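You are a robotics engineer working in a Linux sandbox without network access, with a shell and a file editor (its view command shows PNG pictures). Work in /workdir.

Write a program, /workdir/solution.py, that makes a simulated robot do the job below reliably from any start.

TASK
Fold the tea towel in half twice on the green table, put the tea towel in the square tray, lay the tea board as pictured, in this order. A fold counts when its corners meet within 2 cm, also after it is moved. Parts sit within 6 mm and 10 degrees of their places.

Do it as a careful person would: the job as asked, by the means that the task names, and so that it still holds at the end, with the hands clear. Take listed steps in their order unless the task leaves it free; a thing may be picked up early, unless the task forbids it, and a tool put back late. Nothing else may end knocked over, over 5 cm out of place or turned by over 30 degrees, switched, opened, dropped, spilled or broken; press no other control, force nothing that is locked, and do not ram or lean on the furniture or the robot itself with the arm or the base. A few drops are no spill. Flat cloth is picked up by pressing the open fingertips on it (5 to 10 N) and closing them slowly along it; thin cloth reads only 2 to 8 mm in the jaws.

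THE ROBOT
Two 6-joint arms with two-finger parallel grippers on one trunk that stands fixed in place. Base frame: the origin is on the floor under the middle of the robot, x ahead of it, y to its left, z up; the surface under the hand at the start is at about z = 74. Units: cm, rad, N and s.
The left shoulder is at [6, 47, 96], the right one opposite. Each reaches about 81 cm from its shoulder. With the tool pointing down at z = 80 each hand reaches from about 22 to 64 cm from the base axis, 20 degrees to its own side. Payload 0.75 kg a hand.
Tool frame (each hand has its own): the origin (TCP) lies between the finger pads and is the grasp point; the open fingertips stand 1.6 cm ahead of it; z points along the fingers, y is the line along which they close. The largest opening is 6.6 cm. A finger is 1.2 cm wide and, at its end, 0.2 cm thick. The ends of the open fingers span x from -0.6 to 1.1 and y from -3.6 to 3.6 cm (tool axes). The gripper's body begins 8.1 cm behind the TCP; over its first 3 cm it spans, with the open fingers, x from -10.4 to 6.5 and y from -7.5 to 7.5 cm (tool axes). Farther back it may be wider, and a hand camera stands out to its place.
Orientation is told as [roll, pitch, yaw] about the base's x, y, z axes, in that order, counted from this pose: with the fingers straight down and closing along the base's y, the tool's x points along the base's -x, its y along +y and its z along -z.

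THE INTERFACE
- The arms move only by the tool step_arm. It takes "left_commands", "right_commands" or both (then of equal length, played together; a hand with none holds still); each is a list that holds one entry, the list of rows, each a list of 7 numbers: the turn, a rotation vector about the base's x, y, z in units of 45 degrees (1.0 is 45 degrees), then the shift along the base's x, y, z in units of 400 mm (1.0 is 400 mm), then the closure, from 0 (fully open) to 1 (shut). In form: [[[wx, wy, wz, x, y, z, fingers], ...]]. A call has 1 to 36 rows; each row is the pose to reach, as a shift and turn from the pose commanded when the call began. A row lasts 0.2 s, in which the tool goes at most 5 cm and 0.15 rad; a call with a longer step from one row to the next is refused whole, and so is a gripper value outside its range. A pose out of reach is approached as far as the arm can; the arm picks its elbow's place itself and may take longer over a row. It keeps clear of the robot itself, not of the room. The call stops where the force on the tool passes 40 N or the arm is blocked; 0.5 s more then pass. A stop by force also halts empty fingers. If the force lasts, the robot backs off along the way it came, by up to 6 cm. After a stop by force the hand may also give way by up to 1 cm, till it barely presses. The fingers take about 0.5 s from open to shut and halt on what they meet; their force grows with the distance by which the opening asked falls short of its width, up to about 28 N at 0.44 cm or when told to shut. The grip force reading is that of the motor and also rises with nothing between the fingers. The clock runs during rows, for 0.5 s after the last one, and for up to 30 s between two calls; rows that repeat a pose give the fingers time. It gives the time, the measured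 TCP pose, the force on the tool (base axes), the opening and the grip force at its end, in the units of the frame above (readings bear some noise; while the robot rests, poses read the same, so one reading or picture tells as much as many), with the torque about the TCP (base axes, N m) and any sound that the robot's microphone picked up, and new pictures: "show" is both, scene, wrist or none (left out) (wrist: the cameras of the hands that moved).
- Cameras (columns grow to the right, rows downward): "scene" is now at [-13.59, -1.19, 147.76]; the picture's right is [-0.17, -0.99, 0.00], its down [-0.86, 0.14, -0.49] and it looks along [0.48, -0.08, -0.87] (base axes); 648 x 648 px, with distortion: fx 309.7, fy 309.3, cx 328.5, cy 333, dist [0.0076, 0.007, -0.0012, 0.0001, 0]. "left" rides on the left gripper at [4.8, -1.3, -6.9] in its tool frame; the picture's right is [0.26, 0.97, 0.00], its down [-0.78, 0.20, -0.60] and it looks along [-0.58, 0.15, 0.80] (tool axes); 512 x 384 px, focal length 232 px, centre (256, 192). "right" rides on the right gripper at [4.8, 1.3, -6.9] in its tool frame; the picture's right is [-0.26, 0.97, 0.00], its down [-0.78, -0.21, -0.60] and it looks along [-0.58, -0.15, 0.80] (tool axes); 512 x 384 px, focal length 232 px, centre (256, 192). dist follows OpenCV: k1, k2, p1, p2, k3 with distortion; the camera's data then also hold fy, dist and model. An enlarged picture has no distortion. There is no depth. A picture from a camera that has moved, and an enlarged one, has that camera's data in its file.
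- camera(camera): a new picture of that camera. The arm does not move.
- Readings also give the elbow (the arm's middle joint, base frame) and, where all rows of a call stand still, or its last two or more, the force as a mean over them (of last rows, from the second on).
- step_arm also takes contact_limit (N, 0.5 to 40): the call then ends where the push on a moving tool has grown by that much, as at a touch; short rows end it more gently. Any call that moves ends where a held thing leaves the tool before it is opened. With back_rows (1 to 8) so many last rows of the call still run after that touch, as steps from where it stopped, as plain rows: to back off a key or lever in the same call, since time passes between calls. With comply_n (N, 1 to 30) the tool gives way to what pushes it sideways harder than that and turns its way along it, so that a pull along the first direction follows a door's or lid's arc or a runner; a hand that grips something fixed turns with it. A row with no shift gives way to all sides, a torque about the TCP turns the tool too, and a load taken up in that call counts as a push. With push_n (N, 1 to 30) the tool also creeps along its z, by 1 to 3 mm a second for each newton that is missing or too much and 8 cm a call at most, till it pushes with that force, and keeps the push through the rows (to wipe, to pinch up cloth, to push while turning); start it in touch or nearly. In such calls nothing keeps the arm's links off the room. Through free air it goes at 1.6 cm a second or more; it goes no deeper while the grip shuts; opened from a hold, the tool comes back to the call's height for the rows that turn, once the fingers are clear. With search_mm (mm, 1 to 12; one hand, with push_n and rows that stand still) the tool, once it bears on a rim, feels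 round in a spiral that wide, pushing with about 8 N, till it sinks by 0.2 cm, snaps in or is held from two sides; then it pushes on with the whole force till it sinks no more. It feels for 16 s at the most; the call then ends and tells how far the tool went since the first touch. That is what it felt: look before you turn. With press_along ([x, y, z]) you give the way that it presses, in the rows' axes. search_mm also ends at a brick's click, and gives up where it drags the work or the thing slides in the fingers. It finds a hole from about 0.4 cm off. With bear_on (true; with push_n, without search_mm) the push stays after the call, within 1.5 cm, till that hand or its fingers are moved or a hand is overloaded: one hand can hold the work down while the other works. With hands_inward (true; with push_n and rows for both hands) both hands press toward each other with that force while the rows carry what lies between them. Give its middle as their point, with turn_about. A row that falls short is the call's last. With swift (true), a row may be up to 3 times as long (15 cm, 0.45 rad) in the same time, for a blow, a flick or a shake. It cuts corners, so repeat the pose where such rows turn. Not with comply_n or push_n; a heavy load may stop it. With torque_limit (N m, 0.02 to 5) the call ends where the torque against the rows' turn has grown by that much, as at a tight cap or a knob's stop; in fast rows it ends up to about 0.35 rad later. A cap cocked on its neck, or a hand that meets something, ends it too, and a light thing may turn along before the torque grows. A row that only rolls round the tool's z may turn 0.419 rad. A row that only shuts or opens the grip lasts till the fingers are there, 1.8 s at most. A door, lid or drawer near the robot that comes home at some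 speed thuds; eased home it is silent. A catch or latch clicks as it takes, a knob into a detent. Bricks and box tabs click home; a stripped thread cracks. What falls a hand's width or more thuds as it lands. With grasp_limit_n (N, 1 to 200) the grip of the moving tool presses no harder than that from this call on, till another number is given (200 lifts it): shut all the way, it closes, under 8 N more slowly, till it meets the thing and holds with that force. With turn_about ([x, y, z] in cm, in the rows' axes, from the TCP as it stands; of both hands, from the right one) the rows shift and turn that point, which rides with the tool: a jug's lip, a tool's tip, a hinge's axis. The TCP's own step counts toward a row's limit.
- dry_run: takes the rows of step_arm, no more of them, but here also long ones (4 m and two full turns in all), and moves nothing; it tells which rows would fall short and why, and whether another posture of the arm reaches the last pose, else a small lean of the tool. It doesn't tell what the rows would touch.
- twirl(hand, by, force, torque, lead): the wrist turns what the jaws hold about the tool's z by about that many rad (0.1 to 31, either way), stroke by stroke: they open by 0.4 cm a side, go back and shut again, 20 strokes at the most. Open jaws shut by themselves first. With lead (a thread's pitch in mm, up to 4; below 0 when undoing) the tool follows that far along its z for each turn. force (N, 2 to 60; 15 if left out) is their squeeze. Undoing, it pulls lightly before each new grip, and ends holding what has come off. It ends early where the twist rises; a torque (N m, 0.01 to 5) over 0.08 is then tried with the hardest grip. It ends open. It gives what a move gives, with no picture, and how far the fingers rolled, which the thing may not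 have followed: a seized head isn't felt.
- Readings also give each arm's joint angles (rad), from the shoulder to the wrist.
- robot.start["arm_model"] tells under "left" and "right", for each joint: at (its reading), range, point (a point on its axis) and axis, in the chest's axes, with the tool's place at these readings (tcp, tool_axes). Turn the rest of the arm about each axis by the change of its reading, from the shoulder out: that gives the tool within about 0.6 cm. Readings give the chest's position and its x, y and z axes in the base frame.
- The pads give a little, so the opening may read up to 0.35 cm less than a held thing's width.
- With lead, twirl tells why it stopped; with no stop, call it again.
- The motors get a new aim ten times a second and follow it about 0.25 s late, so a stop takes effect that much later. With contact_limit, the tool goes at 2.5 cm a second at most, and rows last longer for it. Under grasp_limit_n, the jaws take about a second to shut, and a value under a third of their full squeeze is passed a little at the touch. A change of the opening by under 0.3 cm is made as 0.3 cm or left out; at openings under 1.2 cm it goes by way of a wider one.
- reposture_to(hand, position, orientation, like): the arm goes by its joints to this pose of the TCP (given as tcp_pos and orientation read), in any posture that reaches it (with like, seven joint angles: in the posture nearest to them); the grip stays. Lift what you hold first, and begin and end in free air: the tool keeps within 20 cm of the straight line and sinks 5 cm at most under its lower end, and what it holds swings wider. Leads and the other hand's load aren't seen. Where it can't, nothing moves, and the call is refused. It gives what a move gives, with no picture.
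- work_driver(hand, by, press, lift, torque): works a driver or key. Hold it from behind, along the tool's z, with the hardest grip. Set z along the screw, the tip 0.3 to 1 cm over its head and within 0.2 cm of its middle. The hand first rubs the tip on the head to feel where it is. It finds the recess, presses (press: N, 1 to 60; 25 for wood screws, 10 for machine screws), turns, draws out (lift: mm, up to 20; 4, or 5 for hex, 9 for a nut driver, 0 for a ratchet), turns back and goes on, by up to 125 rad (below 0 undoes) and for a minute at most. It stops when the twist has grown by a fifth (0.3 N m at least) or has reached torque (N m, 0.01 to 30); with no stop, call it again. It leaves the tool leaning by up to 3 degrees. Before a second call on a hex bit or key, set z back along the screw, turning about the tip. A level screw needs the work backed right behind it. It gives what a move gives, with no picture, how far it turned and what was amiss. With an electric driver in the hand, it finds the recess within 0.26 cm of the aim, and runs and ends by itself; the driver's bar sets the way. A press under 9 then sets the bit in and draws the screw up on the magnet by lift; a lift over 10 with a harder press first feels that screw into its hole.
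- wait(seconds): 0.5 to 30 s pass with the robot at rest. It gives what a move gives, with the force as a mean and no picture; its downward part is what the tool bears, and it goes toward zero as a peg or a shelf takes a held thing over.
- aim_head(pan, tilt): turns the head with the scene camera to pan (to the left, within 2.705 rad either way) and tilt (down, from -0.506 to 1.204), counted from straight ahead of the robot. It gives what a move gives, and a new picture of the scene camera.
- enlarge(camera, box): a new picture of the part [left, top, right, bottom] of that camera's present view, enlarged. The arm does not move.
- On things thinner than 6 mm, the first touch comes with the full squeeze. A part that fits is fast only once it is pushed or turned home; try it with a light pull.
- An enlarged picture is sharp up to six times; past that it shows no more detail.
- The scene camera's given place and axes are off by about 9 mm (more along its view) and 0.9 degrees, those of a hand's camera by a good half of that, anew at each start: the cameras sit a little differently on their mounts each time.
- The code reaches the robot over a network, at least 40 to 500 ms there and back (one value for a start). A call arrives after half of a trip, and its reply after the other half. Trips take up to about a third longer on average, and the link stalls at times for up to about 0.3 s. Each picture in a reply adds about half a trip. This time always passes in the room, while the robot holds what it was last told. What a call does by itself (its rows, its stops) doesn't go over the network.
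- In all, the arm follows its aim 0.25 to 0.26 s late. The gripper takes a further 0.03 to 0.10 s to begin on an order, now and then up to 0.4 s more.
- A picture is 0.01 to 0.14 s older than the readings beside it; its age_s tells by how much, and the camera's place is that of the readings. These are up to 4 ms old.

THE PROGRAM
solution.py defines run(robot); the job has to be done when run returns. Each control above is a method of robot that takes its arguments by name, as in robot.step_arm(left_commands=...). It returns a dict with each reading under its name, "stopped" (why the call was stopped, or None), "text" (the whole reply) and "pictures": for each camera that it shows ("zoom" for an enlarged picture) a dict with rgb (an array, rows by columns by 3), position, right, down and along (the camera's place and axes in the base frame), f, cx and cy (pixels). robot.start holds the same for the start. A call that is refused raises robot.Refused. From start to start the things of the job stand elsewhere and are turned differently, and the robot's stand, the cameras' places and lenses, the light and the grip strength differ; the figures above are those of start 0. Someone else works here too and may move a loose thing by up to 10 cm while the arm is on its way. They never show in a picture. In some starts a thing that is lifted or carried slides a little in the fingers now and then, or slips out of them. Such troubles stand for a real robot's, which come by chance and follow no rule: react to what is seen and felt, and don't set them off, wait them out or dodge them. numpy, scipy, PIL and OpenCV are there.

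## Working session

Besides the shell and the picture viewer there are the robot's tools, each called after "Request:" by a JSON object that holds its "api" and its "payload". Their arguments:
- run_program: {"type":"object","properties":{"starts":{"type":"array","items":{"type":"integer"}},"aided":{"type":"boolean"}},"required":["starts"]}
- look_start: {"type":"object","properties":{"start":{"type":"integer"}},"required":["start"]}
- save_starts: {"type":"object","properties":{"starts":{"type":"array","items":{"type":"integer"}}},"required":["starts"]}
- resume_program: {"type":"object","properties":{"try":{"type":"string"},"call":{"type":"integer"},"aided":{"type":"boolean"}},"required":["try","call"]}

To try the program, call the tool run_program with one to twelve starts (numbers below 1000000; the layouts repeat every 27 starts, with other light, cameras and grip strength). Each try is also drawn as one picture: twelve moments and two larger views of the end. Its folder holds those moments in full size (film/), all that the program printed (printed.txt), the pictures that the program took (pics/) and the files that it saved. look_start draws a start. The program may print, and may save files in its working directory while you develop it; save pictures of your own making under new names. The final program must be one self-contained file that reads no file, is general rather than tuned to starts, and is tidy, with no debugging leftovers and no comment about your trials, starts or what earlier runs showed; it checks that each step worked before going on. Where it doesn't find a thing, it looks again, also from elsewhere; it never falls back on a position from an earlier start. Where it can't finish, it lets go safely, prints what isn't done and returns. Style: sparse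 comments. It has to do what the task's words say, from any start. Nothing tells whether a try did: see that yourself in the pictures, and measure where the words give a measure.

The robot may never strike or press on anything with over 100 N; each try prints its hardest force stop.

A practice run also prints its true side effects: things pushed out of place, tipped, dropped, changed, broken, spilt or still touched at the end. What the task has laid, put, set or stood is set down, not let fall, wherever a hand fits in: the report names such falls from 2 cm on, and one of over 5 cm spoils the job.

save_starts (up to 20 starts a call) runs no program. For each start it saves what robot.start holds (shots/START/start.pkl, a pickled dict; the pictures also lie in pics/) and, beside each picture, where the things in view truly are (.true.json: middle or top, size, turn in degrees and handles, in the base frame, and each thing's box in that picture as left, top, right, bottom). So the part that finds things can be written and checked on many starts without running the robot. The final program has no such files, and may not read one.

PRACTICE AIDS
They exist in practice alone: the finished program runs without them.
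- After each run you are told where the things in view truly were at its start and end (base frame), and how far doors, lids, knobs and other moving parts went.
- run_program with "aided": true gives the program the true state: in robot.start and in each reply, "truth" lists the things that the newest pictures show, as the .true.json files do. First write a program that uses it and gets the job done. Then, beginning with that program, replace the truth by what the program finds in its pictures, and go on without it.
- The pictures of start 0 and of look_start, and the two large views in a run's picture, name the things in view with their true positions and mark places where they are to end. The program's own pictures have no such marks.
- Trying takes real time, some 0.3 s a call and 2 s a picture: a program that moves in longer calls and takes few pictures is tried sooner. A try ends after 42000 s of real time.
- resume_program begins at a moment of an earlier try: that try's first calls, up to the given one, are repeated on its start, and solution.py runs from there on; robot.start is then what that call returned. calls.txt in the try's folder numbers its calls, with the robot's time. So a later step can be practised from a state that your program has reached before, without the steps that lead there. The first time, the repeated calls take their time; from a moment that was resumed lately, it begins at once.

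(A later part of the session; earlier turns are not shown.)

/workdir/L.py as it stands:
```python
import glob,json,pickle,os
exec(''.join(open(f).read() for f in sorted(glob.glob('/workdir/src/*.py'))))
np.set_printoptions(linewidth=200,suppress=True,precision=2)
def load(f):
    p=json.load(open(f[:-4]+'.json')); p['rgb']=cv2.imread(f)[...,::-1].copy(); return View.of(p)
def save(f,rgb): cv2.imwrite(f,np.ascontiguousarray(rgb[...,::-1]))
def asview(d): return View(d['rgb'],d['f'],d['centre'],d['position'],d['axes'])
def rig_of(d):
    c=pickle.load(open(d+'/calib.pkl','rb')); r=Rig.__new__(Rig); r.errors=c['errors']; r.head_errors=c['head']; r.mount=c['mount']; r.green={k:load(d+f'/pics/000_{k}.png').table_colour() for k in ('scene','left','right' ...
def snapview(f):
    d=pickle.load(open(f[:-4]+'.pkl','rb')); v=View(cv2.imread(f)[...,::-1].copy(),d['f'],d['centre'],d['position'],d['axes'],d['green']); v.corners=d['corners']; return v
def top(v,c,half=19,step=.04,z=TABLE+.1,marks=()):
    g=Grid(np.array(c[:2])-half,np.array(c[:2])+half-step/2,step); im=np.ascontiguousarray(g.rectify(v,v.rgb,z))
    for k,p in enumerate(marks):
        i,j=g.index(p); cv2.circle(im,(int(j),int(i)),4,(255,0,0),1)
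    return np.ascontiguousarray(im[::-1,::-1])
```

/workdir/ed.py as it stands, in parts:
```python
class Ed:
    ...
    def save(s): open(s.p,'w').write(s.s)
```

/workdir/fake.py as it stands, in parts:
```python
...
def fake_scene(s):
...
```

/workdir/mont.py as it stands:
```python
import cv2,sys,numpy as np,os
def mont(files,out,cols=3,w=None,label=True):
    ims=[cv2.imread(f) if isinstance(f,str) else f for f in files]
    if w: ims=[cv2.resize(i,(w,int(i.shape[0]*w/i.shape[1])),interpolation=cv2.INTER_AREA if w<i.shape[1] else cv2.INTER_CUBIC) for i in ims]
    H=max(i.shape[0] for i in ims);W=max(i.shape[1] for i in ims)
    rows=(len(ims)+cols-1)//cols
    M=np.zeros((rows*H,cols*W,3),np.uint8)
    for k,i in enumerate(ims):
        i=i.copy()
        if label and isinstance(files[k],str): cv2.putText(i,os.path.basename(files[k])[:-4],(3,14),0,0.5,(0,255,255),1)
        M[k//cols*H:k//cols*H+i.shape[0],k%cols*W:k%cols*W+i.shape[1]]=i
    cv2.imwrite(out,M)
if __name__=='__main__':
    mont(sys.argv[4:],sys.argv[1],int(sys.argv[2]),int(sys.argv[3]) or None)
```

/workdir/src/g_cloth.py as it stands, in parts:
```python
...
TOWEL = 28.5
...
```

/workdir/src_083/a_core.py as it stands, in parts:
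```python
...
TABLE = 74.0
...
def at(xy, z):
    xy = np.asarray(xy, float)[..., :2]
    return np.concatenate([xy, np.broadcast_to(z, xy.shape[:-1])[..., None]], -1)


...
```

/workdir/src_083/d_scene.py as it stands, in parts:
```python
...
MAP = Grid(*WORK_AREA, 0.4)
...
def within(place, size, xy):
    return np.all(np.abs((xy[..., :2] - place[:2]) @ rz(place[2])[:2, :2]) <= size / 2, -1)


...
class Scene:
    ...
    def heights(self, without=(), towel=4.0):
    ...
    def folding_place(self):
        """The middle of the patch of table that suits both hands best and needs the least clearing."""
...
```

View /workdir/pics/a.png

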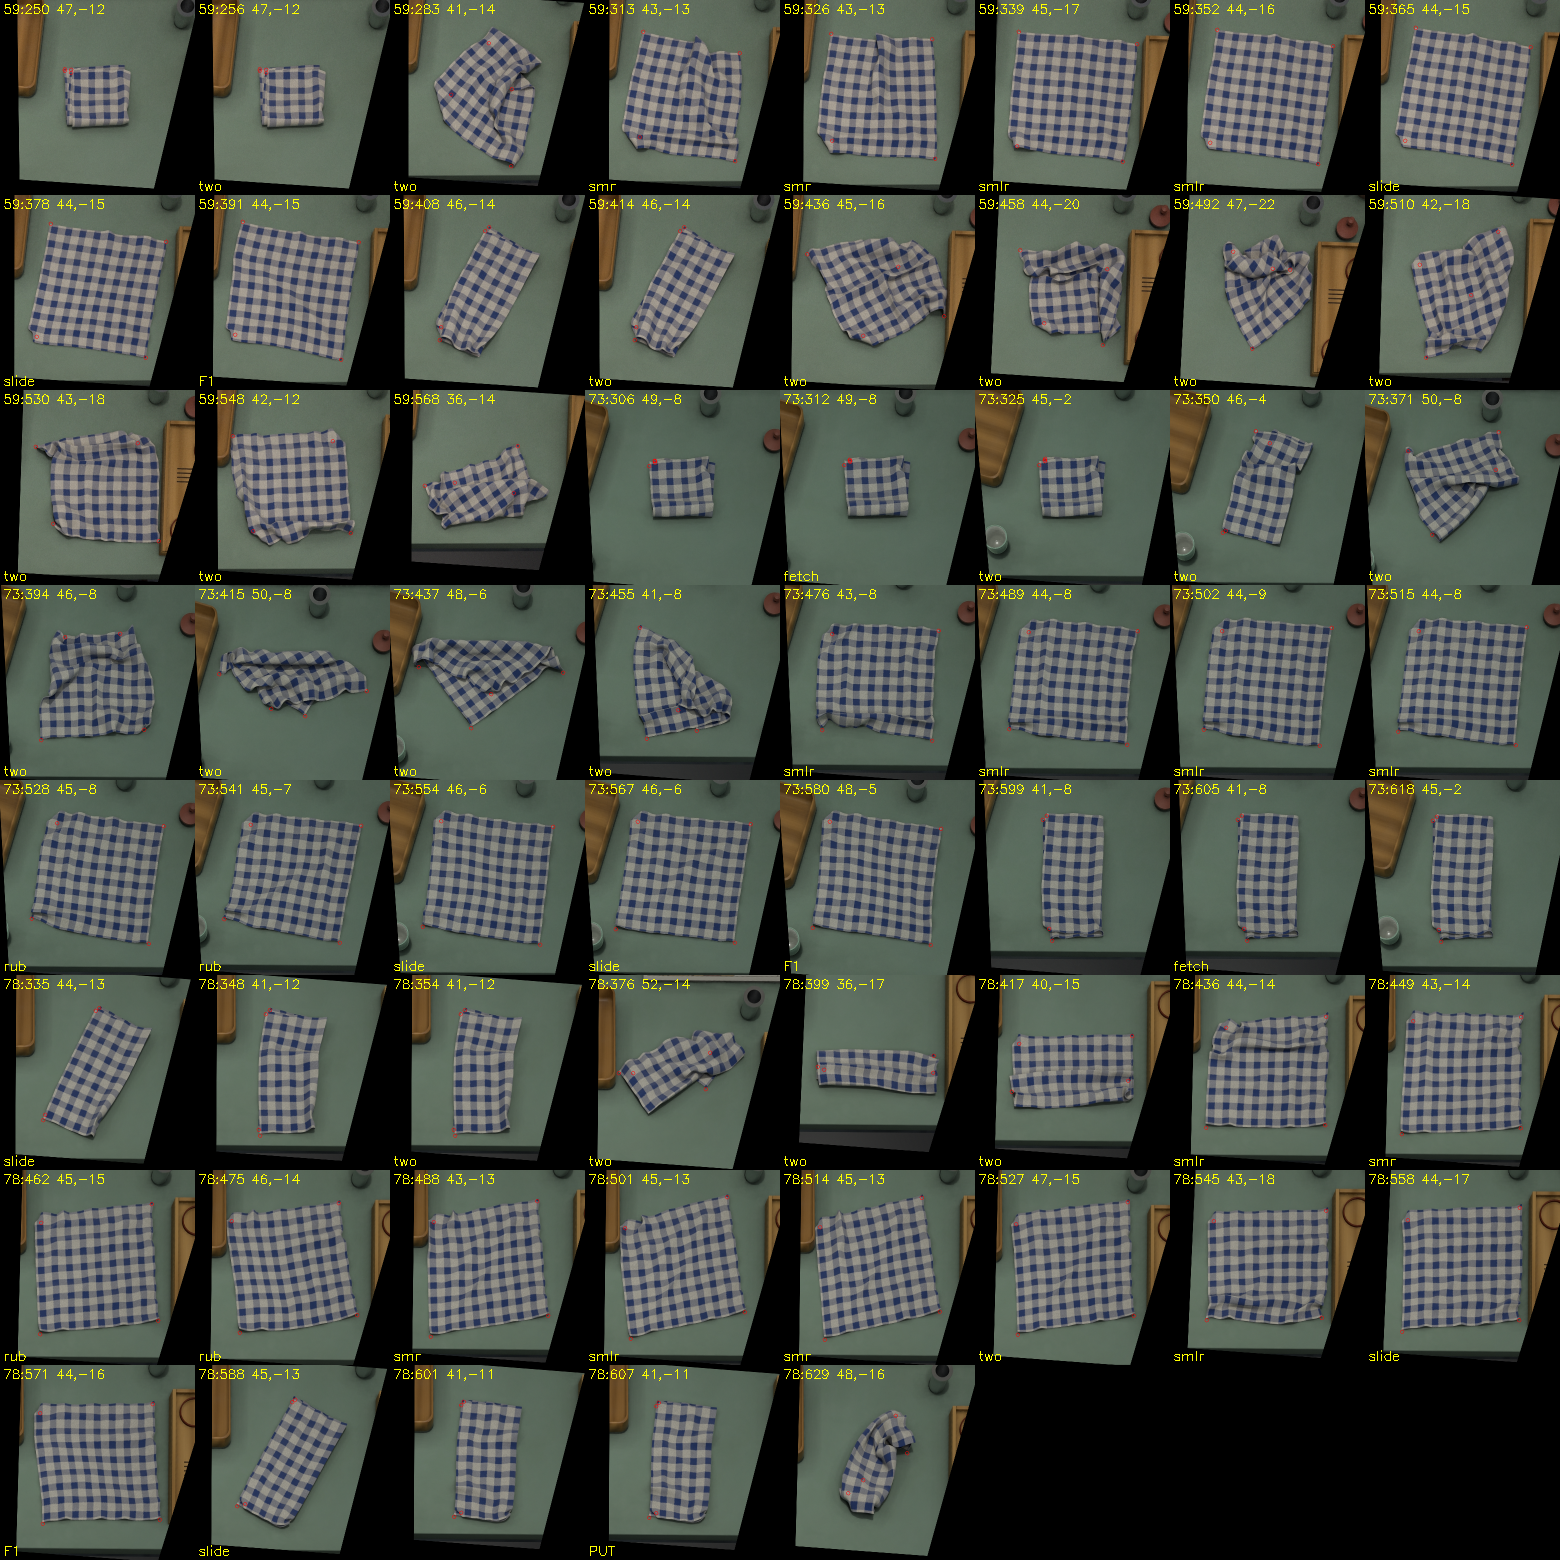

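```bash
cd /workdir; H=28 python3 spv.py 083 77 ; cp pics/a.png pics/b.png; H=28 python3 spv.py 083 70; grep -E 'zone|scene' runs/083_start77/log.txt runs/083_start70/log.txt | cut -c1-200
```

```text
runs/083_start77/log.txt:scene [ 43.3  -47.61   4.68] [59.01  5.11  1.59] [('pot', array([ 79.48, -51.8 ]), np.float64(1.0)), ('cup stand', array([33.16, 25.72]), np.float64(0.99)), ('cup stand', arra
runs/083_start77/log.txt:zone [ 43.6 -20.8] [ 40.4 -16.3] [ 38.52 -13.3 ]
runs/083_start70/log.txt:scene [ 43.6  -43.55   4.71] [59.14 19.12  1.43] [('pot', array([ 68.92, -43.88]), np.float64(0.96)), ('cup stand', array([36.56, 21.  ]), np.float64(0.95)), ('cup', array([39
runs/083_start70/log.txt:zone [44.  -9.2] [40.85 -5.95] [44.97 -5.95]
```

View /workdir/pics/b.png

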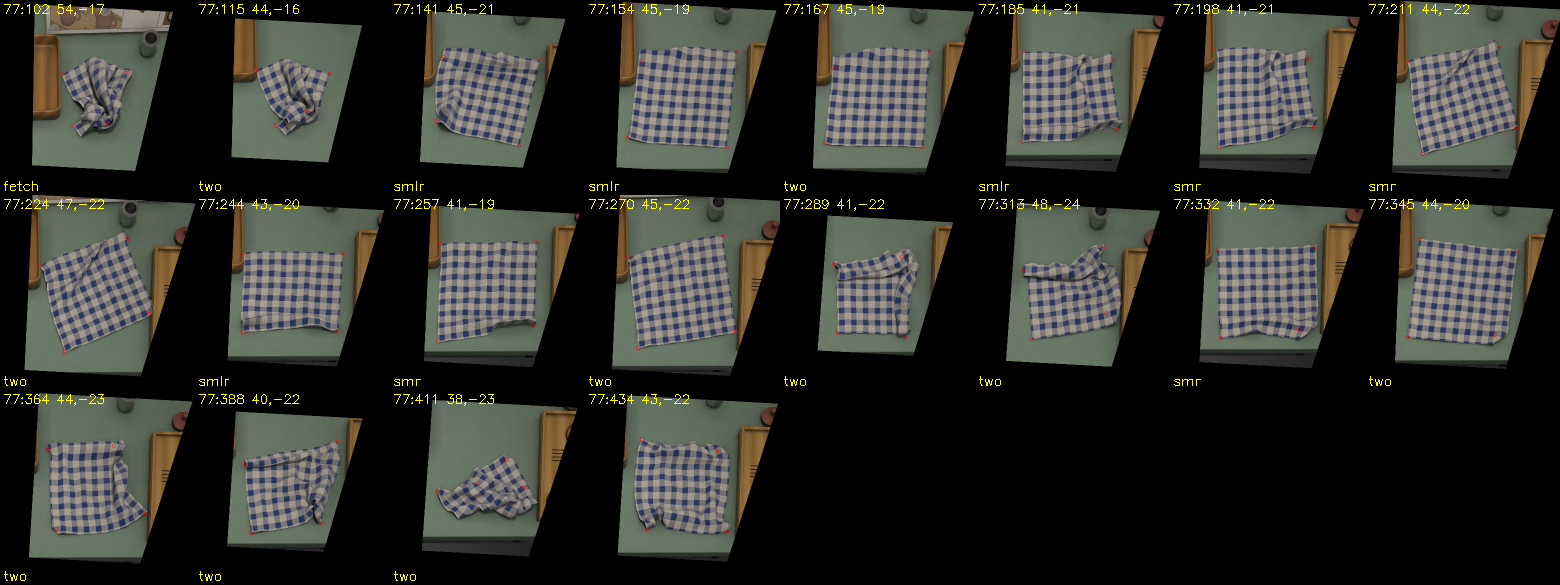

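View /workdir/pics/a.png

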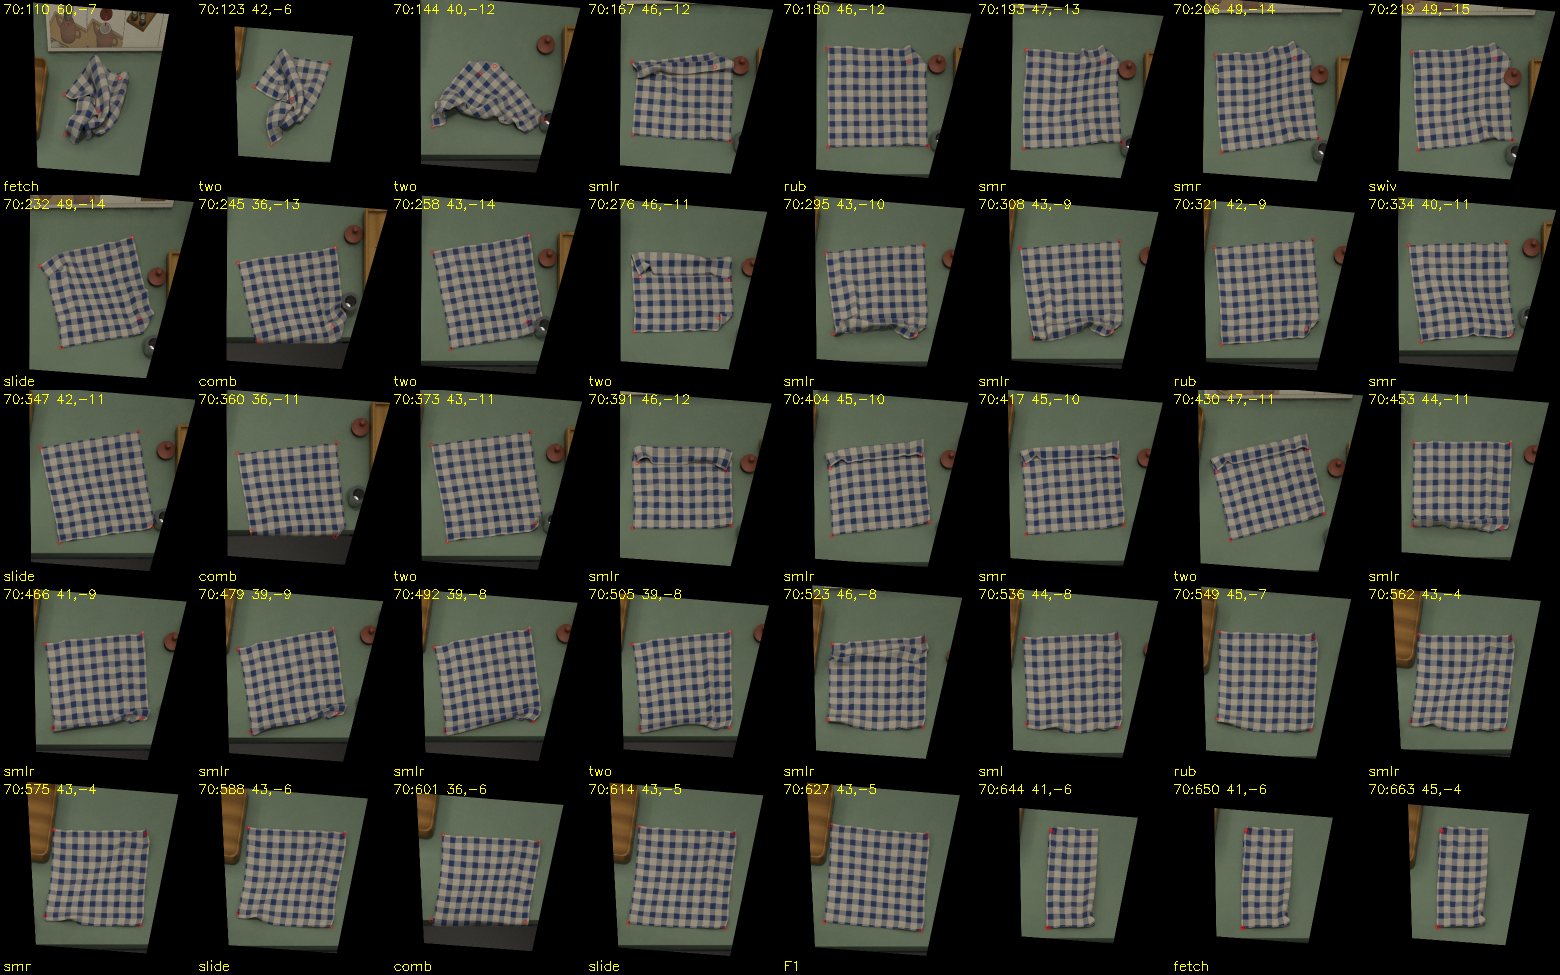

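```bash
cd /workdir; cat src/d_scene.py; grep -n "def " src/f_hands.py src/e_porter.py; cat all27.py | head -40
```

```text
# ---------------------------------------------------------------- what stands where

TRAY_SIZE = np.array([21.5, 21.5])
TRAY_FLOOR, TRAY_RIM, BOARD_RIM = TABLE + 0.5, TABLE + 3.0, TABLE + 2.2
SQUARE = np.array([[1.0, 1.0], [-1.0, 1.0], [-1.0, -1.0], [1.0, -1.0]]) / 2
FOLDING_SIZE = np.array([36.0, 33.0])
MAP = Grid(*WORK_AREA, 0.4)
OWN_BODY = 82.3 * (MAP.xy[..., 0] < 18.3)


def within(place, size, xy):
    return np.all(np.abs((xy[..., :2] - place[:2]) @ rz(place[2])[:2, :2]) <= size / 2, -1)


def enclosing_box(points):
    """Place (x, y, yaw) and size of the least rectangle round some points, with its shorter side first."""
    centre, size, degrees = cv2.minAreaRect(np.float32(points))
    return np.append(centre, np.radians(degrees + 90 * (size[0] > size[1]))), np.sort(size)


def wooden_box(view, size):
    grid = Grid(*WORK_AREA, 0.15)
    wood = grown(shrunk(grid.rectify(view, view.tones["wood"], TABLE + 1.3) > 0.5, 1), 1)
    broad = grown(shrunk(ndimage.binary_fill_holes(grown(wood, 3)), 17), 22)
    for part in (wood & broad, wood):
        labels, _ = ndimage.label(grown(part, 3))
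        for label in np.flatnonzero(np.bincount(labels[part]) * grid.step ** 2 > 100):
            place, sides = enclosing_box(grid.outline(part & (labels == label)))
            if np.all((sides > size - 1.5) & (sides < size + 3.5)):
                return place
    return None


def edge_colours(view, board):
    """The colours of a band along the board's edge."""
    xy = Grid(-BOARD_SIZE / 2 - 0.4, BOARD_SIZE / 2 + 0.4, 0.2).xy
    band = xy[~within(np.zeros(3), BOARD_SIZE - 2.6, xy)]
    return sample(view.levels, view.project(at(on_board(board, band), BOARD_RIM))[None])[0]


def towel_patch(view, grid, others, ground, z):
    """The cells that the towel covers: its checks, and the white between them."""
    cloth, blue, navy, lit = (ground & (grid.rectify(view, view.tones[tone] * ~others, z) > 0.5)
                              for tone in ("cloth", "blue", "navy", "lit"))
    checked = np.min([grid.ring_mean(mask, 0, 4.5) for mask in (navy, blue & ~navy & lit, cloth & ~blue)], 0)
    if checked.max() < 0.07:
        return np.zeros(grid.shape, bool)
    speck = 0.25 / grid.step
    near = grid.distance_to(grown(shrunk(blue, speck), speck)) < 2.2
    labels, _ = ndimage.label(near & shrunk(grown(cloth, speck), speck))
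    totals = np.bincount(labels[checked > checked.max() / 2])
    return ndimage.binary_fill_holes(labels == 1 + np.argmax(totals[1:]))


class Scene:
    """The board, the tray, the tea things, the towel and whatever else is in the way, as last seen."""

    def __init__(self, rig, board, view):
        self.rig, self.board, self.tray = rig, board, None
        self.board_box, self.board_edge = wooden_box(view, BOARD_SIZE), edge_colours(view, board)
        self.loose, self.laid = [], []
        self.study(view)

    def survey(self):
        self.rig.park()
        self.study(self.rig.calibrated("scene", self.rig.raw_panorama()))

    def study(self, view):
        self.view = view
        self.follow_board(view)
        tray = wooden_box(view, TRAY_SIZE)
        self.tray = self.tray if tray is None else tray
        if self.tray is None:
            raise Trouble("the tray is not in sight")
        self.loose = []
        known = self.spot(view, *WORK_AREA)
        self.ground = self.table_top(view)
        self.towel = towel_patch(view, MAP, known, self.ground, TABLE + 0.3)
        for place, size, top in ((self.board, BOARD_SIZE, BOARD_RIM), (self.tray, TRAY_SIZE, TRAY_RIM)):
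            box = on_board(place, SQUARE * (size + 0.6))
            known |= fill_hull(np.zeros(known.shape, np.uint8), view.project(np.r_[at(box, TABLE), at(box, top)])) > 0
        self.map_clutter(view, known)

    def follow_board(self, view):
        """Move the board and what is laid on it to where its edge looks as it did at first."""
        def misfit(board):
            return np.minimum(norm(edge_colours(view, board) - self.board_edge), 0.4).mean()

        board, box = self.board, wooden_box(view, BOARD_SIZE)
        if box is not None and self.board_box is not None:
            turned = wrap(2 * (box[2] - self.board_box[2])) / 2
            moved = np.append(on_board(np.append(box[:2], turned), board[:2] - self.board_box[:2]), board[2] + turned)
            board = min(board, moved, key=misfit)
        for size in 0.3 * 0.6 ** np.arange(6):
            board = min((board + size * np.array(step) for step in product((0, -1, 1), (0, -1, 1), (0, -0.07, 0.07))), key=misfit)
        if norm((board - self.board) * [1, 1, 12]) > 0.07:
            motion = np.append(board[:2], board[2] - self.board[2])
            for thing in self.laid:
                thing.foot, thing.yaw = on_board(motion, thing.foot - at(self.board, 0.0)), thing.yaw + motion[2]
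            self.board, self.board_box = board, box

    def missing(self, kind):
        return kind.count - sum(thing.kind is kind for thing in self.loose + self.laid)

    def pixels_of_things(self, view):
        pixels = np.zeros(view.rgb.shape[:2], bool)
        for thing in self.laid + self.loose:
            pixels |= silhouette(view, thing) > 0
        return pixels

    def spot(self, view, low, high):
        """Add the things that a view shows and that are not known yet; gives the pixels of all known ones."""
        known = self.pixels_of_things(view)
        found = [thing for kind in KINDS if self.missing(kind) for thing in find(view, kind, low, high, TABLE)]
        for thing in found:
            thing.proof -= 0.15 * (thing.kind is LID)
        for thing in sorted(found, key=lambda thing: -thing.proof):
            pixels = silhouette(view, thing) > 0
            if thing.proof > 0.6 and self.missing(thing.kind) and known[pixels].mean() < 0.5:
                rim = thing.kind.to_rim
                raised = at(view.on_plane(view.project(thing.foot + rim), DECK + rim[2]), DECK)
                if within(self.board, BOARD_SIZE, raised):
                    thing.foot = raised
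                self.loose.append(thing)
                known |= pixels
        return grown(known, 3)

    def table_top(self, view):
        green = shrunk(MAP.rectify(view, view.tones["green"] * view.tones["lit"], TABLE) > 0.5, 2)
        labels, _ = ndimage.label(green)
        green &= np.bincount(labels[green], minlength=labels.max() + 1)[labels] > 300
        top = np.argwhere(grown(green, 2) | within(self.board, BOARD_SIZE, MAP.xy))[:, ::-1]
        return fill_hull(np.zeros(MAP.shape, np.uint8), top) > 0

    def front_edge(self, y):
        column = MAP.index([0, y])[1]
        return MAP.xy[np.argmax(self.ground[:, column]), column, 0]

    def map_clutter(self, view, known):
        """The heights of unknown things, as far as their silhouettes allow."""
        strange = np.float32(grown(shrunk((view.tones["green"] == 0) & ~known, 2), 2))
        column = shrunk(self.ground, 3) & (MAP.rectify(view, view.tones["seen"], TABLE) > 0.5)
        rise = np.zeros(MAP.shape)
        for height in np.arange(0.3, 16):
            column &= MAP.rectify(view, 1 - strange, TABLE + height) < 0.5
            rise += column
        self.clutter = TABLE + np.where(grown(self.towel, 2), 0, np.where(rise > 15, 30, np.minimum(rise, 8)))

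    def floor(self, xy):
        if within(self.board, BOARD_SIZE, xy):
            return DECK
        return TRAY_FLOOR if within(self.tray, TRAY_SIZE, xy) else TABLE

    def heights(self, without=(), towel=4.0):
        heights = TABLE + self.towel * np.minimum(0.5 + MAP.distance_to(~self.towel), towel)
        heights = np.max([heights, self.clutter, OWN_BODY], 0)
        for place, size, rim, floor in ((self.board, BOARD_SIZE, BOARD_RIM, DECK),
                                        (self.tray, TRAY_SIZE, TRAY_RIM, TRAY_FLOOR)):
            level = np.where(within(place, size - 1.8, MAP.xy), floor, rim)
            heights = np.maximum(heights, level * within(place, size, MAP.xy))
        for thing in self.loose + self.laid:
            if thing not in without:
                heights = np.maximum(heights, np.maximum(body_heights(thing), limb_heights(thing)))
        return heights

    def folding_place(self):
        """The middle of the patch of table that suits both hands best and needs the least clearing."""
        window = tuple(int(side / MAP.step) | 1 for side in FOLDING_SIZE[::-1])
        blocked = (self.heights(self.loose, towel=0) > TABLE) | ~self.ground
        cost = 300 * (1 - cv2.blur(np.float32(~blocked), window, borderType=cv2.BORDER_CONSTANT))
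        cost += 0.2 * np.abs(MAP.xy[..., 0] - 44) + 0.1 * np.abs(MAP.xy[..., 1])
        for thing in self.loose:
            cost += 0.5 * within(at(thing.foot, 0.0), FOLDING_SIZE + 2 * thing.kind.span, MAP.xy)
        return MAP.peak(-cv2.GaussianBlur(cost, (0, 0), 1.5))


def body_heights(thing):
    radii, heights = np.array(thing.kind.outline[::-1]).T
    widest = np.argmax(radii) + 1
    distance = norm(MAP.xy - thing.foot[:2])
    return (thing.foot[2] + np.interp(distance, radii[:widest], heights[:widest])) * (distance < radii.max())


def limb_heights(thing):
    limbs = thing.kind is POT and within(np.append(thing.foot[:2], thing.yaw), np.array([13.0, 1.2]), MAP.xy)
    return (thing.foot[2] + 5.3) * limbs * np.ones(MAP.shape)
src/f_hands.py:9:def other(hand):
src/f_hands.py:13:def sits(thing, place):
src/f_hands.py:21:    def __init__(self, rig, scene):
src/f_hands.py:26:    def options(self, thing, place, room=None):
src/f_hands.py:32:    def free_spots(self, thing, cost, count):
src/f_hands.py:45:    def stepping_stones(self, thing, taking, setting):
src/f_hands.py:61:    def workable(self, thing, place, plan):
src/f_hands.py:65:    def next_leg(self, thing, place):
src/f_hands.py:78:    def fly(self, hand, position, axes, opening):
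src/f_hands.py:87:    def observe(self, hand, thing):
src/f_hands.py:101:    def approach(self, hand, position, axes, back, entry, tolerance):
src/f_hands.py:124:    def let_go(self, hand, hold):
src/f_hands.py:129:    def bears(self, hand, hold):
src/f_hands.py:133:    def take(self, thing, plan):
src/f_hands.py:154:    def in_hand(self, hand, kind, foot):
src/f_hands.py:161:    def travel(self, hand, hold, route):
src/f_hands.py:170:    def set_down(self, hand, place, hold, axes, offset):
src/f_hands.py:187:    def carry(self, thing, place, plan):
src/f_hands.py:211:    def heading_of(self, pot):
src/f_hands.py:216:    def bring(self, thing, place):
src/f_hands.py:225:    def pull(self, pot):
src/f_hands.py:247:    def ease(self, thing):
src/f_hands.py:250:    def set_aside(self, thing, keep_out):
src/f_hands.py:268:    def make_way(self, thing):
src/f_hands.py:275:    def in_the_way(self, headroom):
src/f_hands.py:279:    def clear(self, headroom):
src/f_hands.py:292:    def search(self):
src/f_hands.py:303:    def inspect(self, place):
src/f_hands.py:311:    def vacancy(self):
src/f_hands.py:324:    def recheck(self, thing):
src/f_hands.py:332:    def review(self):
src/f_hands.py:343:    def judge(self, place, base):
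src/f_hands.py:356:    def fill(self, place):
src/f_hands.py:371:    def lay_board(self):
src/e_porter.py:11:def gripper_points(opening):
src/e_porter.py:26:    def __init__(self, heights):
src/e_porter.py:30:    def spare(self, position, axes, opening):
src/e_porter.py:38:def grasp_pose(thing, lean, yaw):
src/e_porter.py:48:def grasp_costs(hand, thing, room):
src/e_porter.py:64:def limb_grasps(hand, pot):
src/e_porter.py:78:def plan_pull(scene, hand, pot):
src/e_porter.py:104:def best_plan(kind, taking, setting):
src/e_porter.py:120:def shortest_way(cost, start, end):
src/e_porter.py:140:def carry_route(scene, thing, place, plan):
from fake import *
import sys
from multiprocessing import Pool
class FlatCloth:
    def __init__(s,c): s.c=c
    def middle_line(s): return [s.c+[0,TOWEL/2],s.c-[0,TOWEL/2]],np.array([0,-1.])
def one(s):
    t0=time.time(); S=fake_scene(s); P=Porter(None,S); S.survey=lambda:None; out=[]
    def carry(t,p,pl): out.append(f'{t.kind.name[-3:]}:{pl.hand[0]}{np.degrees(pl.lean):.0f}'); t.foot=p.foot; return True
    P.carry=carry; old=[(t,t.foot.copy()) for t in S.loose]
    try: F=Folder(None,S,P)
    except Trouble as e: return f'{s} {e}',np.zeros((160,315,3),np.uint8)
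    t1=time.time(); P.clear(F.headroom); F.map_room(); left=[t.kind.name for t in P.in_the_way(F.headroom)]
    c,pg=F.plan_turning(folded(F.strip,TOWEL)); around=[F.plan_turning(folded(F.strip+d,TOWEL))[0] for d in ([0,1.2],[0,-1.2],[1.2,0],[-1.2,0])]
    c2,g,hp=F.plan_taking(folded(F.square,TOWEL/2)); c3=F.plan_taking(folded(F.strip+[7.1,0],TOWEL/2))[0]; c4,way=F.plan_carrying(g,folded(F.square,TOWEL/2))
    t2=time.time(); hv=[F.plan_halving(FlatCloth(F.place),far) for far in ('right',)]
    txt=f'{s:2d} pl{F.place} strip{F.strip} turn {c:.1f} {np.round(around,0)} '+('' and ' '.join(f'{h[0]}[g{p.gather.pitch} e{p.entry.pitch} {p.end.pitch} sk{p.entry.yaw+SIDE[h]*np.pi/2:.2f},{p.end.yaw+SIDE[h]*np.pi/2:.2f} t{p.steps[6,1:]}]' for h,p in pg.items()) if pg else '')
    txt+=f' sq{F.square-F.strip-[7.125,0]} take {c2:.1f}/{c3:.1f} p{g.pitch} carry {c4:.1f} {np.array(way[1:])} halve '+' '.join(f'{h[0]:.1f} {h[2] and (h[2][0]-at(F.strip,0.),h[2][2:])}' for h in hv)+f' moves {len(out)} {"LEFT "+str(left) if left else ""} t{t1-t0:.0f},{t2-t1:.0f},{time.time()-t2:.0f}'
    F.slide=lambda g,sh: out.append([round(x.pitch,1) for x in g.values()])
    if hv[0][2]:
        st=hv[0][2][0]; c=on_board(st,folded(np.zeros(2),TOWEL)); k=F.plan_turning(c)[0]; txt+=f' | there {k:.1f} shift {F.shift(c,F.strip)} {out[-1]}'
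    txt+=f' sqshift {F.shift(folded(F.strip+[7.1,0],TOWEL/2),F.square)} {out[-1]} flat {F.shift(folded(F.place,TOWEL)+[[0,7],[0,-7],[0,-7],[0,7]],F.place-[4,0])}'
    h=S.heights(towel=0); im=np.zeros(MAP.shape+(3,),np.uint8); im[S.ground]=(170,210,170); im[S.ground&(F.headroom<4)]=(210,230,190); im[S.ground&(F.headroom<1.15)]=(240,245,215)
    im[within(at(F.strip,0.),np.array([TOWEL,TOWEL/2]),MAP.xy)]=(190,190,255); im[within(at(F.square,0.),np.array([TOWEL/2,TOWEL/2]),MAP.xy)]=(140,140,255); im[h>TABLE]=np.stack([np.clip(160-(h-TABLE)*25,0,255)]*3,-1)[h>TABLE]
    im=np.ascontiguousarray(im[::-1,::-1]); px=lambda p:(MAP.shape[1]-1-int(MAP.index(p)[1]),MAP.shape[0]-1-int(MAP.index(p)[0]))
    for t,o in old:
        if norm(t.foot-o)>1: cv2.line(im,px(o),px(t.foot),(255,0,0),1)
    im=np.ascontiguousarray(im[25:]); cv2.putText(im,str(s),(4,16),0,.5,(255,255,255),1)
    return txt,im
if __name__=='__main__':
    cv2.setNumThreads(1); L=[int(a) for a in sys.argv[1:]] or range(27); ims=[]
    with Pool(2) as p:
        for txt,im in p.imap(one,L): print(txt,flush=True); ims.append(im)
    while len(ims)%4: ims.append(0*ims[0])
    save('pics/a.png',np.vstack([np.hstack(ims[i:i+4]) for i in range(0,len(ims),4)]))
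```

```bash
cd /workdir; sed -n '/    def clear/,/    def lay_board/p' src/f_hands.py; sed -n '/    def pull/,/    def [a-z_]*(self/p' src/f_hands.py;  sed -n '/    def set_aside/,/    def [a-z_]*(self/p' src/f_hands.py; cat all27b.txt | cut -c1-200
```

```text
    def clear(self, headroom):
        """Take the tea things away from where they are taller than a map of the table allows."""
        for _ in range(16):
            inside = self.in_the_way(headroom)
            if not inside:
                return
            thing = min(inside, key=self.ease)
            if self.ease(thing) < np.inf:
                self.set_aside(thing, headroom < thing.kind.height)
            elif not self.make_way(thing):
                return
            self.scene.survey()

    def search(self):
        """Look over the table with the hands' cameras for things that the head does not see."""
        for hand, side in (("right", -1), ("left", 1)):
            for x, y in ((30, 22), (30, 52), (48, 50), (48, 20), (36, 0)):
                if not any(self.scene.missing(kind) for kind in KINDS):
                    return
                position = np.array([x, side * y, TABLE + 27])
                self.fly(hand, position, facing(position, at([x + 18, side * y], TABLE), 0.65, 0.0), JAW)
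                view = self.rig.calibrated(hand, self.rig.raw_look(hand, position - 27 * UP, 60))
                self.scene.spot(view, [x - 5, side * y - 22], [x + 38, side * y + 22])

    def inspect(self, place):
        """What stands at a place on the board, as seen aslant from close by; None if nothing does."""
        top = place.foot + place.kind.height * UP
        toward = bearing("right", top)
        axes = tool(toward, max(0.25, lean_to_reach("right", top + 6 * UP)), toward)
        self.fly("right", top - max(DECK + 11.5 - top[2], 6.5) * axes[:, 2], axes, JAW)
        return self.observe("right", place)

    def vacancy(self):
        """The next place to fill, in the leaflet's order, and the thing under it; None if the board is laid."""
        board = self.scene.board
        laid = {kind: [thing for thing in self.scene.laid if thing.kind is kind] for kind in KINDS}
        rings = sorted(at(on_board(board, STAND_RINGS), DECK), key=lambda ring: -norm(ring - SHOULDER["right"]))
        places = [(Thing(STAND, ring), None) for ring in rings]
        places += [(Thing(CUP, stand.foot + 0.8 * UP), stand) for stand in laid[STAND]]
        places += [(Thing(POT, at(on_board(board, POT_RING), DECK), board[2]), None)]
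        places += [(Thing(INFUSER, pot.foot + 2.2 * UP), pot) for pot in laid[POT]]
        places += [(Thing(LID, infuser.foot + 2.85 * UP), infuser) for infuser in laid[INFUSER]]
        return next(((place, base) for place, base in places
                     if all(norm(thing.foot - place.foot) > 1.5 for thing in laid[place.kind])), None)

    def recheck(self, thing):
        """Look at a laid thing from close by; it counts as laid no longer if it has left its place."""
        seen = self.inspect(thing)
        if seen is None or seen.tilt > 0.06 or norm(seen.foot - thing.foot) > 0.6:
            self.scene.laid.remove(thing)
        else:
            thing.foot = at(seen.foot, thing.foot[2])

    def review(self):
        """Look over the table, and from close by at what does not show where it was laid."""
        scene = self.scene
        scene.survey()
        for thing in list(scene.laid):
            if all(norm(above.foot[:2] - thing.foot[:2]) > 1.5 or above.foot[2] <= thing.foot[2] for above in scene.laid):
                foot, proof = fit_rims(scene.view, thing.kind, thing.foot, 0.8)
                if proof < 0.45 or norm(foot - thing.foot) > 0.6:
                    self.recheck(thing)
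                    scene.survey()

    def judge(self, place, base):
        """Count what stands at a place as laid, or take it back to the table; tells whether anything stood there."""
        scene, thing = self.scene, self.inspect(place)
        if thing is None:
            return False
        if thing.kind is POT:
            thing.yaw = self.heading_of(thing)
        scene.loose = [near for near in scene.loose if norm((near.foot - thing.foot)[:2]) > 3]
        (scene.laid if sits(thing, place) else scene.loose).append(thing)
        if thing in scene.loose and self.set_aside(thing, within(scene.board, BOARD_SIZE, MAP.xy)) and base is not None:
            self.recheck(base)
        return True

    def fill(self, place):
        """Bring the handiest thing of its kind to a place, or make way for it."""
        scene = self.scene
        if not any(thing.kind is place.kind for thing in scene.loose):
            self.search()
        choice = [(self.ease(thing) + 0.03 * norm(thing.foot - place.foot) - 5 * (thing.foot[2] > TABLE), thing)
                  for thing in scene.loose if thing.kind is place.kind]
        cost, thing = min(choice, key=lambda entry: entry[0], default=(np.inf, None))
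        if thing is None or thing.kind is POT and self.pull(thing):
            return
        if cost < np.inf:
            self.bring(thing, place)
        else:
            self.make_way(thing)

    def lay_board(self):
    def pull(self, pot):
        """Draw the pot nearer by its handle or spout if it stands too far off for its mouth; tells whether that was tried."""
        rig, hand = self.rig, min(HANDS, key=lambda hand: norm(pot.foot - SHOULDER[hand]))
        if norm((pot.foot - SHOULDER[hand])[:2]) < 65.5 or self.pulls == 3:
            return False
        pot.yaw = self.heading_of(pot)
        plan = plan_pull(self.scene, hand, pot)
        if plan is None:
            return False
        position, axes, shift = plan
        self.pulls += 1
        self.fly(hand, position - LOOK_BACK * axes[:, 2], axes, LIMB_JAWS)
        if self.approach(hand, position, axes, -axes[:, 2], 1.8, 0.25):
            rig.move({hand: [(None, None, 0.0)] * 2}, grasp_limit_n=200)
            if 0.3 < rig.opening(hand) < 1.8:
                position = rig.position(hand)
                rig.move({hand: [(position + part * shift + 0.9 * UP, axes, None) for part in (0.08, 1)]}, speed=0.8, rows=3)
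                rig.go(hand, position + shift + 0.1 * UP, axes, rows=3)
        position, axes = rig.pose(hand)
        rig.move({hand: [(None, None, LIMB_JAWS)] * 2 + [(position - back * axes[:, 2], None, None) for back in (2.5, LOOK_BACK)]}, rows=3)
        return True

    def ease(self, thing):
    def set_aside(self, thing, keep_out):
        """Move a thing to a free spot of the table outside an area."""
        taking, room = self.options(thing, thing), Room(self.scene.heights([thing]))
        takers = [hand for hand in HANDS if np.isfinite(taking[hand]).any()]
        if not takers:
            return False
        reach = np.min([norm(MAP.xy - SHOULDER[hand][:2]) for hand in takers], 0)
        margin = MAP.distance_to(keep_out) - thing.kind.span
        cost = np.abs(np.clip(reach, 28, 56) - reach) + 0.05 * norm(MAP.xy - thing.foot[:2]) + np.maximum(4 - margin, 0)
        legs = []
        for rank, spot in enumerate(self.free_spots(thing, np.where(margin > 0.5, cost, np.inf), 10)):
            plan = best_plan(thing.kind, taking, self.options(thing, spot, room))
            legs.append((plan.cost + 0.3 * rank, spot, plan))
        for _, spot, plan in sorted(legs, key=lambda leg: leg[0]):
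            if self.workable(thing, spot, plan):
                return self.carry(thing, spot, plan)
        return False

    def make_way(self, thing):
 0 pl[44.  -4.4] strip[41.65 -2.4 ] turn 0.6 [1. 2. 2. 1.]  sq[-3. -3.] take 0.7/1.0 p0.7 carry 0.4 [-0.06  0.   18.  ] halve 2.5 (array([0., 0., 0.]), (0.15, 0.6)) moves 4  t3,4,1 | there 0.6 shift F
 1 pl[ 44.  -12.8] strip[40.4 -8.3] turn 2.3 [2. 3. 3. 2.]  sq[-6. -3.] take 0.7/6.3 p0.7 carry 0.3 [-0.06  0.   18.  ] halve 6.1 (array([ 3.  , -1.5 , -0.25]), (0.15, 0.2)) moves 4  t5,5,5 | there in
 2 pl[43.6  0. ] strip[41.65 -0.5 ] turn 0.6 [1. 1. 1. 1.]  sq[0. 0.] take 1.1/1.1 p0.7 carry 0.1 [ 0.06  0.   18.  ] halve 2.8 (array([0., 0., 0.]), (0.15, 0.6)) moves 4  t3,5,2 | there 0.6 shift Fal
 3 pl[44.  0.] strip[41.65 -0.5 ] turn 0.6 [1. 1. 1. 1.]  sq[0. 0.] take 1.0/1.0 p0.75 carry 0.5 [ 0.42  0.   18.  ] halve 2.8 (array([0., 0., 0.]), (0.15, 0.6)) moves 5  t3,6,2 | there 0.6 shift Fals
 4 pl[44.   7.6] strip[41.45  4.6 ] turn 1.7 [3. 1. 2. 2.]  sq[-3. -3.] take 0.8/2.3 p0.75 carry 0.0 [ 0.06  0.   18.  ] halve 6.0 (array([-1.5, -3. ,  0. ]), (0.15, 0.2)) moves 5  t7,6,5 | there 4.8 
 5 pl[ 43.6 -15.6] strip[ 40.4  -12.35] turn 2.1 [3. 4. 3. 2.]  sq[-6.  3.] take 0.7/inf p0.7 carry 0.4 [ 0.06  0.   18.  ] halve 6.2 (array([ 3. ,  0. , -0.5]), (0.15, 0.2)) moves 4  t6,4,5 | there i
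 6 pl[44.  -4.8] strip[40.2  -4.05] turn 0.7 [1. 2. 2. 1.]  sq[-3. -3.] take 0.7/0.8 p0.7 carry 0.2 [ 0.06  0.   18.  ] halve 5.5 (array([0. , 1.5, 0. ]), (0.15, 0.2)) moves 5  t6,5,9 | there 0.6 shif
 7 pl[48.4 -0.4] strip[42.7 -0.9] turn 2.3 [3. 2. 3. 2.]  sq[-3. -3.] take 0.8/1.3 p0.65 carry 0.3 [-0.06  0.   18.  ] halve 4.2 (array([0., 0., 0.]), (0.4, 0.2)) moves 4  t9,4,4 | there 2.3 shift Fal
 8 pl[44.  -6.4] strip[41.65 -4.4 ] turn 0.7 [1. 1. 2. 2.]  sq[-3. -3.] take 0.8/1.1 p0.7 carry 0.3 [ 0.06  0.   18.  ] halve 3.6 (array([0., 0., 0.]), (0.15, 0.2)) moves 5  t4,5,5 | there 0.7 shift F
 9 pl[44. -4.] strip[42.9 -2. ] turn 0.7 [1. 2. 2. 1.]  sq[-3. -3.] take 0.7/1.3 p0.7 carry 0.3 [ 0.06  0.   18.  ] halve 2.9 (array([0., 0., 0.]), (0.15, 0.6)) moves 6  t3,6,3 | there 0.7 shift False
10 pl[43.6 -4. ] strip[40.4  -0.75] turn 0.6 [1. 1. 1. 1.]  sq[-3. -3.] take 0.7/2.4 p0.7 carry 0.1 [-0.06  0.   18.  ] halve 4.6 (array([ 1.5, -1.5,  0. ]), (0.15, 0.6)) moves 5  t3,5,5 | there 2.2 s
11 pl[44.  -8.4] strip[40.4  -5.15] turn 0.7 [1. 1. 2. 1.]  sq[-3. -3.] take 0.7/0.9 p0.7 carry 0.3 [-0.06  0.   18.  ] halve 5.2 (array([1.5, 0. , 0. ]), (0.15, 0.2)) moves 5  t4,5,6 | there 1.8 shif
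12 pl[44.  -0.8] strip[41.65 -2.55] turn 0.6 [1. 1. 1. 1.]  sq[0. 0.] take 0.9/0.9 p0.7 carry 0.3 [-0.06  0.   18.  ] halve 2.4 (array([0., 0., 0.]), (0.15, 0.6)) moves 3  t3,4,1 | there 0.6 shift Fal
13 pl[43.6 -1.2] strip[41.65  0.8 ] turn 1.3 [1. 2. 1. 1.]  sq[-3. -3.] take 0.7/1.3 p0.7 carry 0.3 [ 0.3  0.  18. ] halve 2.9 (array([0., 0., 0.]), (0.15, 0.6)) moves 6  t3,6,1 | there 1.3 shift Fals
14 pl[43.6  0. ] strip[41.65 -0.5 ] turn 0.6 [1. 1. 1. 1.]  sq[0. 0.] take 1.0/1.0 p0.75 carry 0.1 [ 0.06  0.   18.  ] halve 2.8 (array([0., 0., 0.]), (0.15, 0.6)) moves 3  t2,3,2 | there 0.6 shift Fa
15 pl[44.  0.] strip[41.65 -0.5 ] turn 0.6 [1. 1. 1. 1.]  sq[0. 0.] take 1.0/1.0 p0.75 carry 0.1 [-0.06  0.   18.  ] halve 2.8 (array([0., 0., 0.]), (0.15, 0.6)) moves 5  t2,5,2 | there 0.6 shift Fals
16 pl[44.  -9.6] strip[40.4  -6.35] turn 0.9 [1. 2. 2. 2.]  sq[-3.  0.] take 0.8/1.1 p0.65 carry 0.3 [-0.06  0.   18.  ] halve 5.4 (array([1.5, 0. , 0. ]), (0.15, 0.2)) moves 5  t4,5,6 | there 2.0 shi
17 pl[43.6 -6.4] strip[41.65 -3.15] turn 0.7 [1. 1. 2. 1.]  sq[-3. -3.] take 0.7/4.1 p0.7 carry 0.4 [-0.06  0.   18.  ] halve 5.0 (array([ 1.5, -1.5,  0. ]), (0.15, 0.6)) moves 4  t4,5,6 | there 2.5 s
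18 pl[ 43.6 -14.4] strip[ 40.4  -11.15] turn 2.8 [3. 4. 4. 2.]  sq[-9.  0.] take 0.8/3.2 p0.7 carry 0.3 [-0.06  0.   18.  ] halve 6.1 (array([ 3. ,  0. , -0.5]), (0.15, 0.2)) moves 4  t5,4,5 | there i
19 pl[44.  -7.6] strip[41.65 -9.35] turn 1.3 [2. 2. 2. 1.]  sq[-3.  3.] take 0.8/1.9 p0.65 carry 0.4 [-0.18  0.   18.  ] halve 5.1 (array([0., 0., 0.]), (0.15, 0.2)) moves 4  t3,4,9 | there 1.3 shift 
20 pl[48.4 -7.6] strip[45.2  -4.35] turn 1.2 [1. 2. 3. 2.]  sq[-6.  0.] take 0.7/2.8 p0.7 carry 0.4 [ 0.18  0.   18.  ] halve 3.0 (array([0., 0., 0.]), (0.4, 0.2)) moves 4  t5,4,1 | there 1.2 shift Fa
21 pl[44.  -3.6] strip[41.65 -1.6 ] turn 0.6 [1. 1. 1. 1.]  sq[0. 0.] take 0.9/0.9 p0.75 carry 0.3 [-0.06  0.   18.  ] halve 2.5 (array([0., 0., 0.]), (0.15, 0.6)) moves 4  t2,4,1 | there 0.6 shift Fa
22 pl[ 44.  -11.2] strip[41.65 -7.95] turn 1.1 [1. 1. 2. 1.]  sq[-3.  3.] take 0.6/1.8 p0.75 carry 2.1 [ 0.42 -0.3  18.  ] halve 5.0 (array([0., 0., 0.]), (0.15, 0.2)) moves 2  t3,3,7 | there 1.1 shif
23 pl[ 43.6 -20.8] strip[ 40.4 -16.3] turn 4.9 [5. 7. 7. 4.]  sq[-9.  3.] take 0.7/inf p0.75 carry 1.0 [ 0.18 -0.3  18.  ] halve inf None moves 4  t4,4,0 sqshift False cup:r0 flat True
24 pl[ 44.  -15.2] strip[ 41.65 -10.7 ] turn 2.9 [3. 3. 4. 3.]  sq[-9.  0.] take 0.6/inf p0.75 carry 0.4 [ 0.06  0.   18.  ] halve 6.5 (array([ 3. , -3. , -0.5]), (0.15, 0.2)) moves 6  t5,7,4 | there 
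25 pl[44.  -6.4] strip[41.65 -8.15] turn 1.6 [2. 1. 2. 1.]  sq[-3.  0.] take 0.7/1.9 p0.75 carry 0.3 [-0.06  0.   18.  ] halve 5.0 (array([0., 0., 0.]), (0.15, 0.2)) moves 5  t3,5,9 | there 1.6 shift 
26 pl[43.6  0. ] strip[41.65 -0.5 ] turn 0.6 [1. 1. 1. 1.]  sq[0. 0.] take 1.0/1.0 p0.75 carry 0.1 [ 0.06  0.   18.  ] halve 2.8 (array([0., 0., 0.]), (0.15, 0.6)) moves 4  t2,4,2 | there 0.6 shift Fa
```

```bash
cd /workdir; cat fake.py | head -40; cat > d25.py <<'E'
from fake import *
ims=[]
for s in (1,5,18,23,24,11,16,22,4,19,25,8):
    S=fake_scene(s); pl=S.folding_place(); h=S.heights(towel=0); hh=S.heights(S.loose,towel=0)
    im=np.zeros(MAP.shape+(3,),np.uint8); im[S.ground]=(170,210,170); im[within(at(pl,0.),np.array([TOWEL,TOWEL]),MAP.xy)]=(190,190,255); im[S.towel]=(90,90,255)
    im[h>TABLE]=(200,80,80); im[hh>TABLE]=np.stack([np.clip(160-(hh-TABLE)*25,0,255)]*3,-1)[hh>TABLE]
    im=cv2.resize(np.ascontiguousarray(im[::-1,::-1]),None,fx=1.6,fy=1.6,interpolation=cv2.INTER_NEAREST); cv2.putText(im,f'{s} {np.round(S.tray,1)}',(4,16),0,.5,(255,255,255),1); ims.append(im)
save('pics/a.png',np.vstack([np.hstack(ims[i:i+3]) for i in range(0,len(ims),3)]))
E
python3 d25.py
```

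```text
from L import *
from plans import things
import time
KN={'cup stand':STAND,'celadon cup':CUP,'small clay pot':POT,'steel infuser':INFUSER,'clay lid':LID}
def fake_scene(s):
    T=things(s); S=Scene.__new__(Scene); S.loose=[]; S.laid=[]; S.clutter=np.full(MAP.shape,TABLE)
    for t in T:
        n=t['name']; c=t.get('centre',t.get('top')); pl=np.array([c[0],c[1],np.radians(t.get('yaw',0))])
        if n in KN: S.loose.append(Thing(KN[n],at(c,TABLE),pl[2] if 'pot' in n else 0.))
        elif n=='basket': S.tray=pl
        elif 'tea board' in n: S.board=pl
        elif n=='green table': S.ground=within(pl,np.array(t['size'])+[0,2.5],MAP.xy); tab=c
        elif 'towel' in n:
            S.towel=fill_hull(np.zeros(MAP.shape,np.uint8),np.stack(MAP.index(np.array(t['corners']+t['own_corners'])),-1)[:,::-1])>0
    S.clutter[(MAP.xy[...,0]>tab[0]+14)&(MAP.xy[...,1]>tab[1]-44)&(MAP.xy[...,1]<tab[1]-2)]=TABLE+30
    S.clutter[(MAP.xy[...,1]>tab[1]+23)]=TABLE+2
    return S
def goals(b):
    G=[Thing(STAND,at(on_board(b,r),DECK)) for r in STAND_RINGS]; G.sort(key=lambda g:g.foot[1])
    G+=[Thing(CUP,g.foot+.8*UP) for g in G]; p=at(on_board(b,POT_RING),DECK)
    return G+[Thing(POT,p,b[2]),Thing(INFUSER,p+2.25*UP),Thing(LID,p+5.3*UP)]
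if __name__=='__main__':
  for s in range(27):
    t0=time.time(); S=fake_scene(s); S.towel[:]=False; P=Porter(None,S); out=[]
    for g in goals(S.board):
        c=[t for t in S.loose if t.kind is g.kind]
        if not c: out.append('MISSING'); continue
        t=min(c,key=lambda t:norm(t.foot-g.foot)); o=''
        for k in range(4):
            stop,pl=P.next_leg(t,g) or (None,None)
            if stop is None: o+='FAIL'; break
            r=carry_route(S,t,stop,pl); o+=f"{pl.hand[0]}{np.degrees(pl.lean):.0f}"; t.foot,t.yaw=stop.foot,stop.yaw
            if stop is g: break
        S.loose.remove(t); S.laid.append(t); out.append(g.kind.name[-3:]+':'+o)
    print(s,' '.join(out),round(time.time()-t0),flush=True)
```

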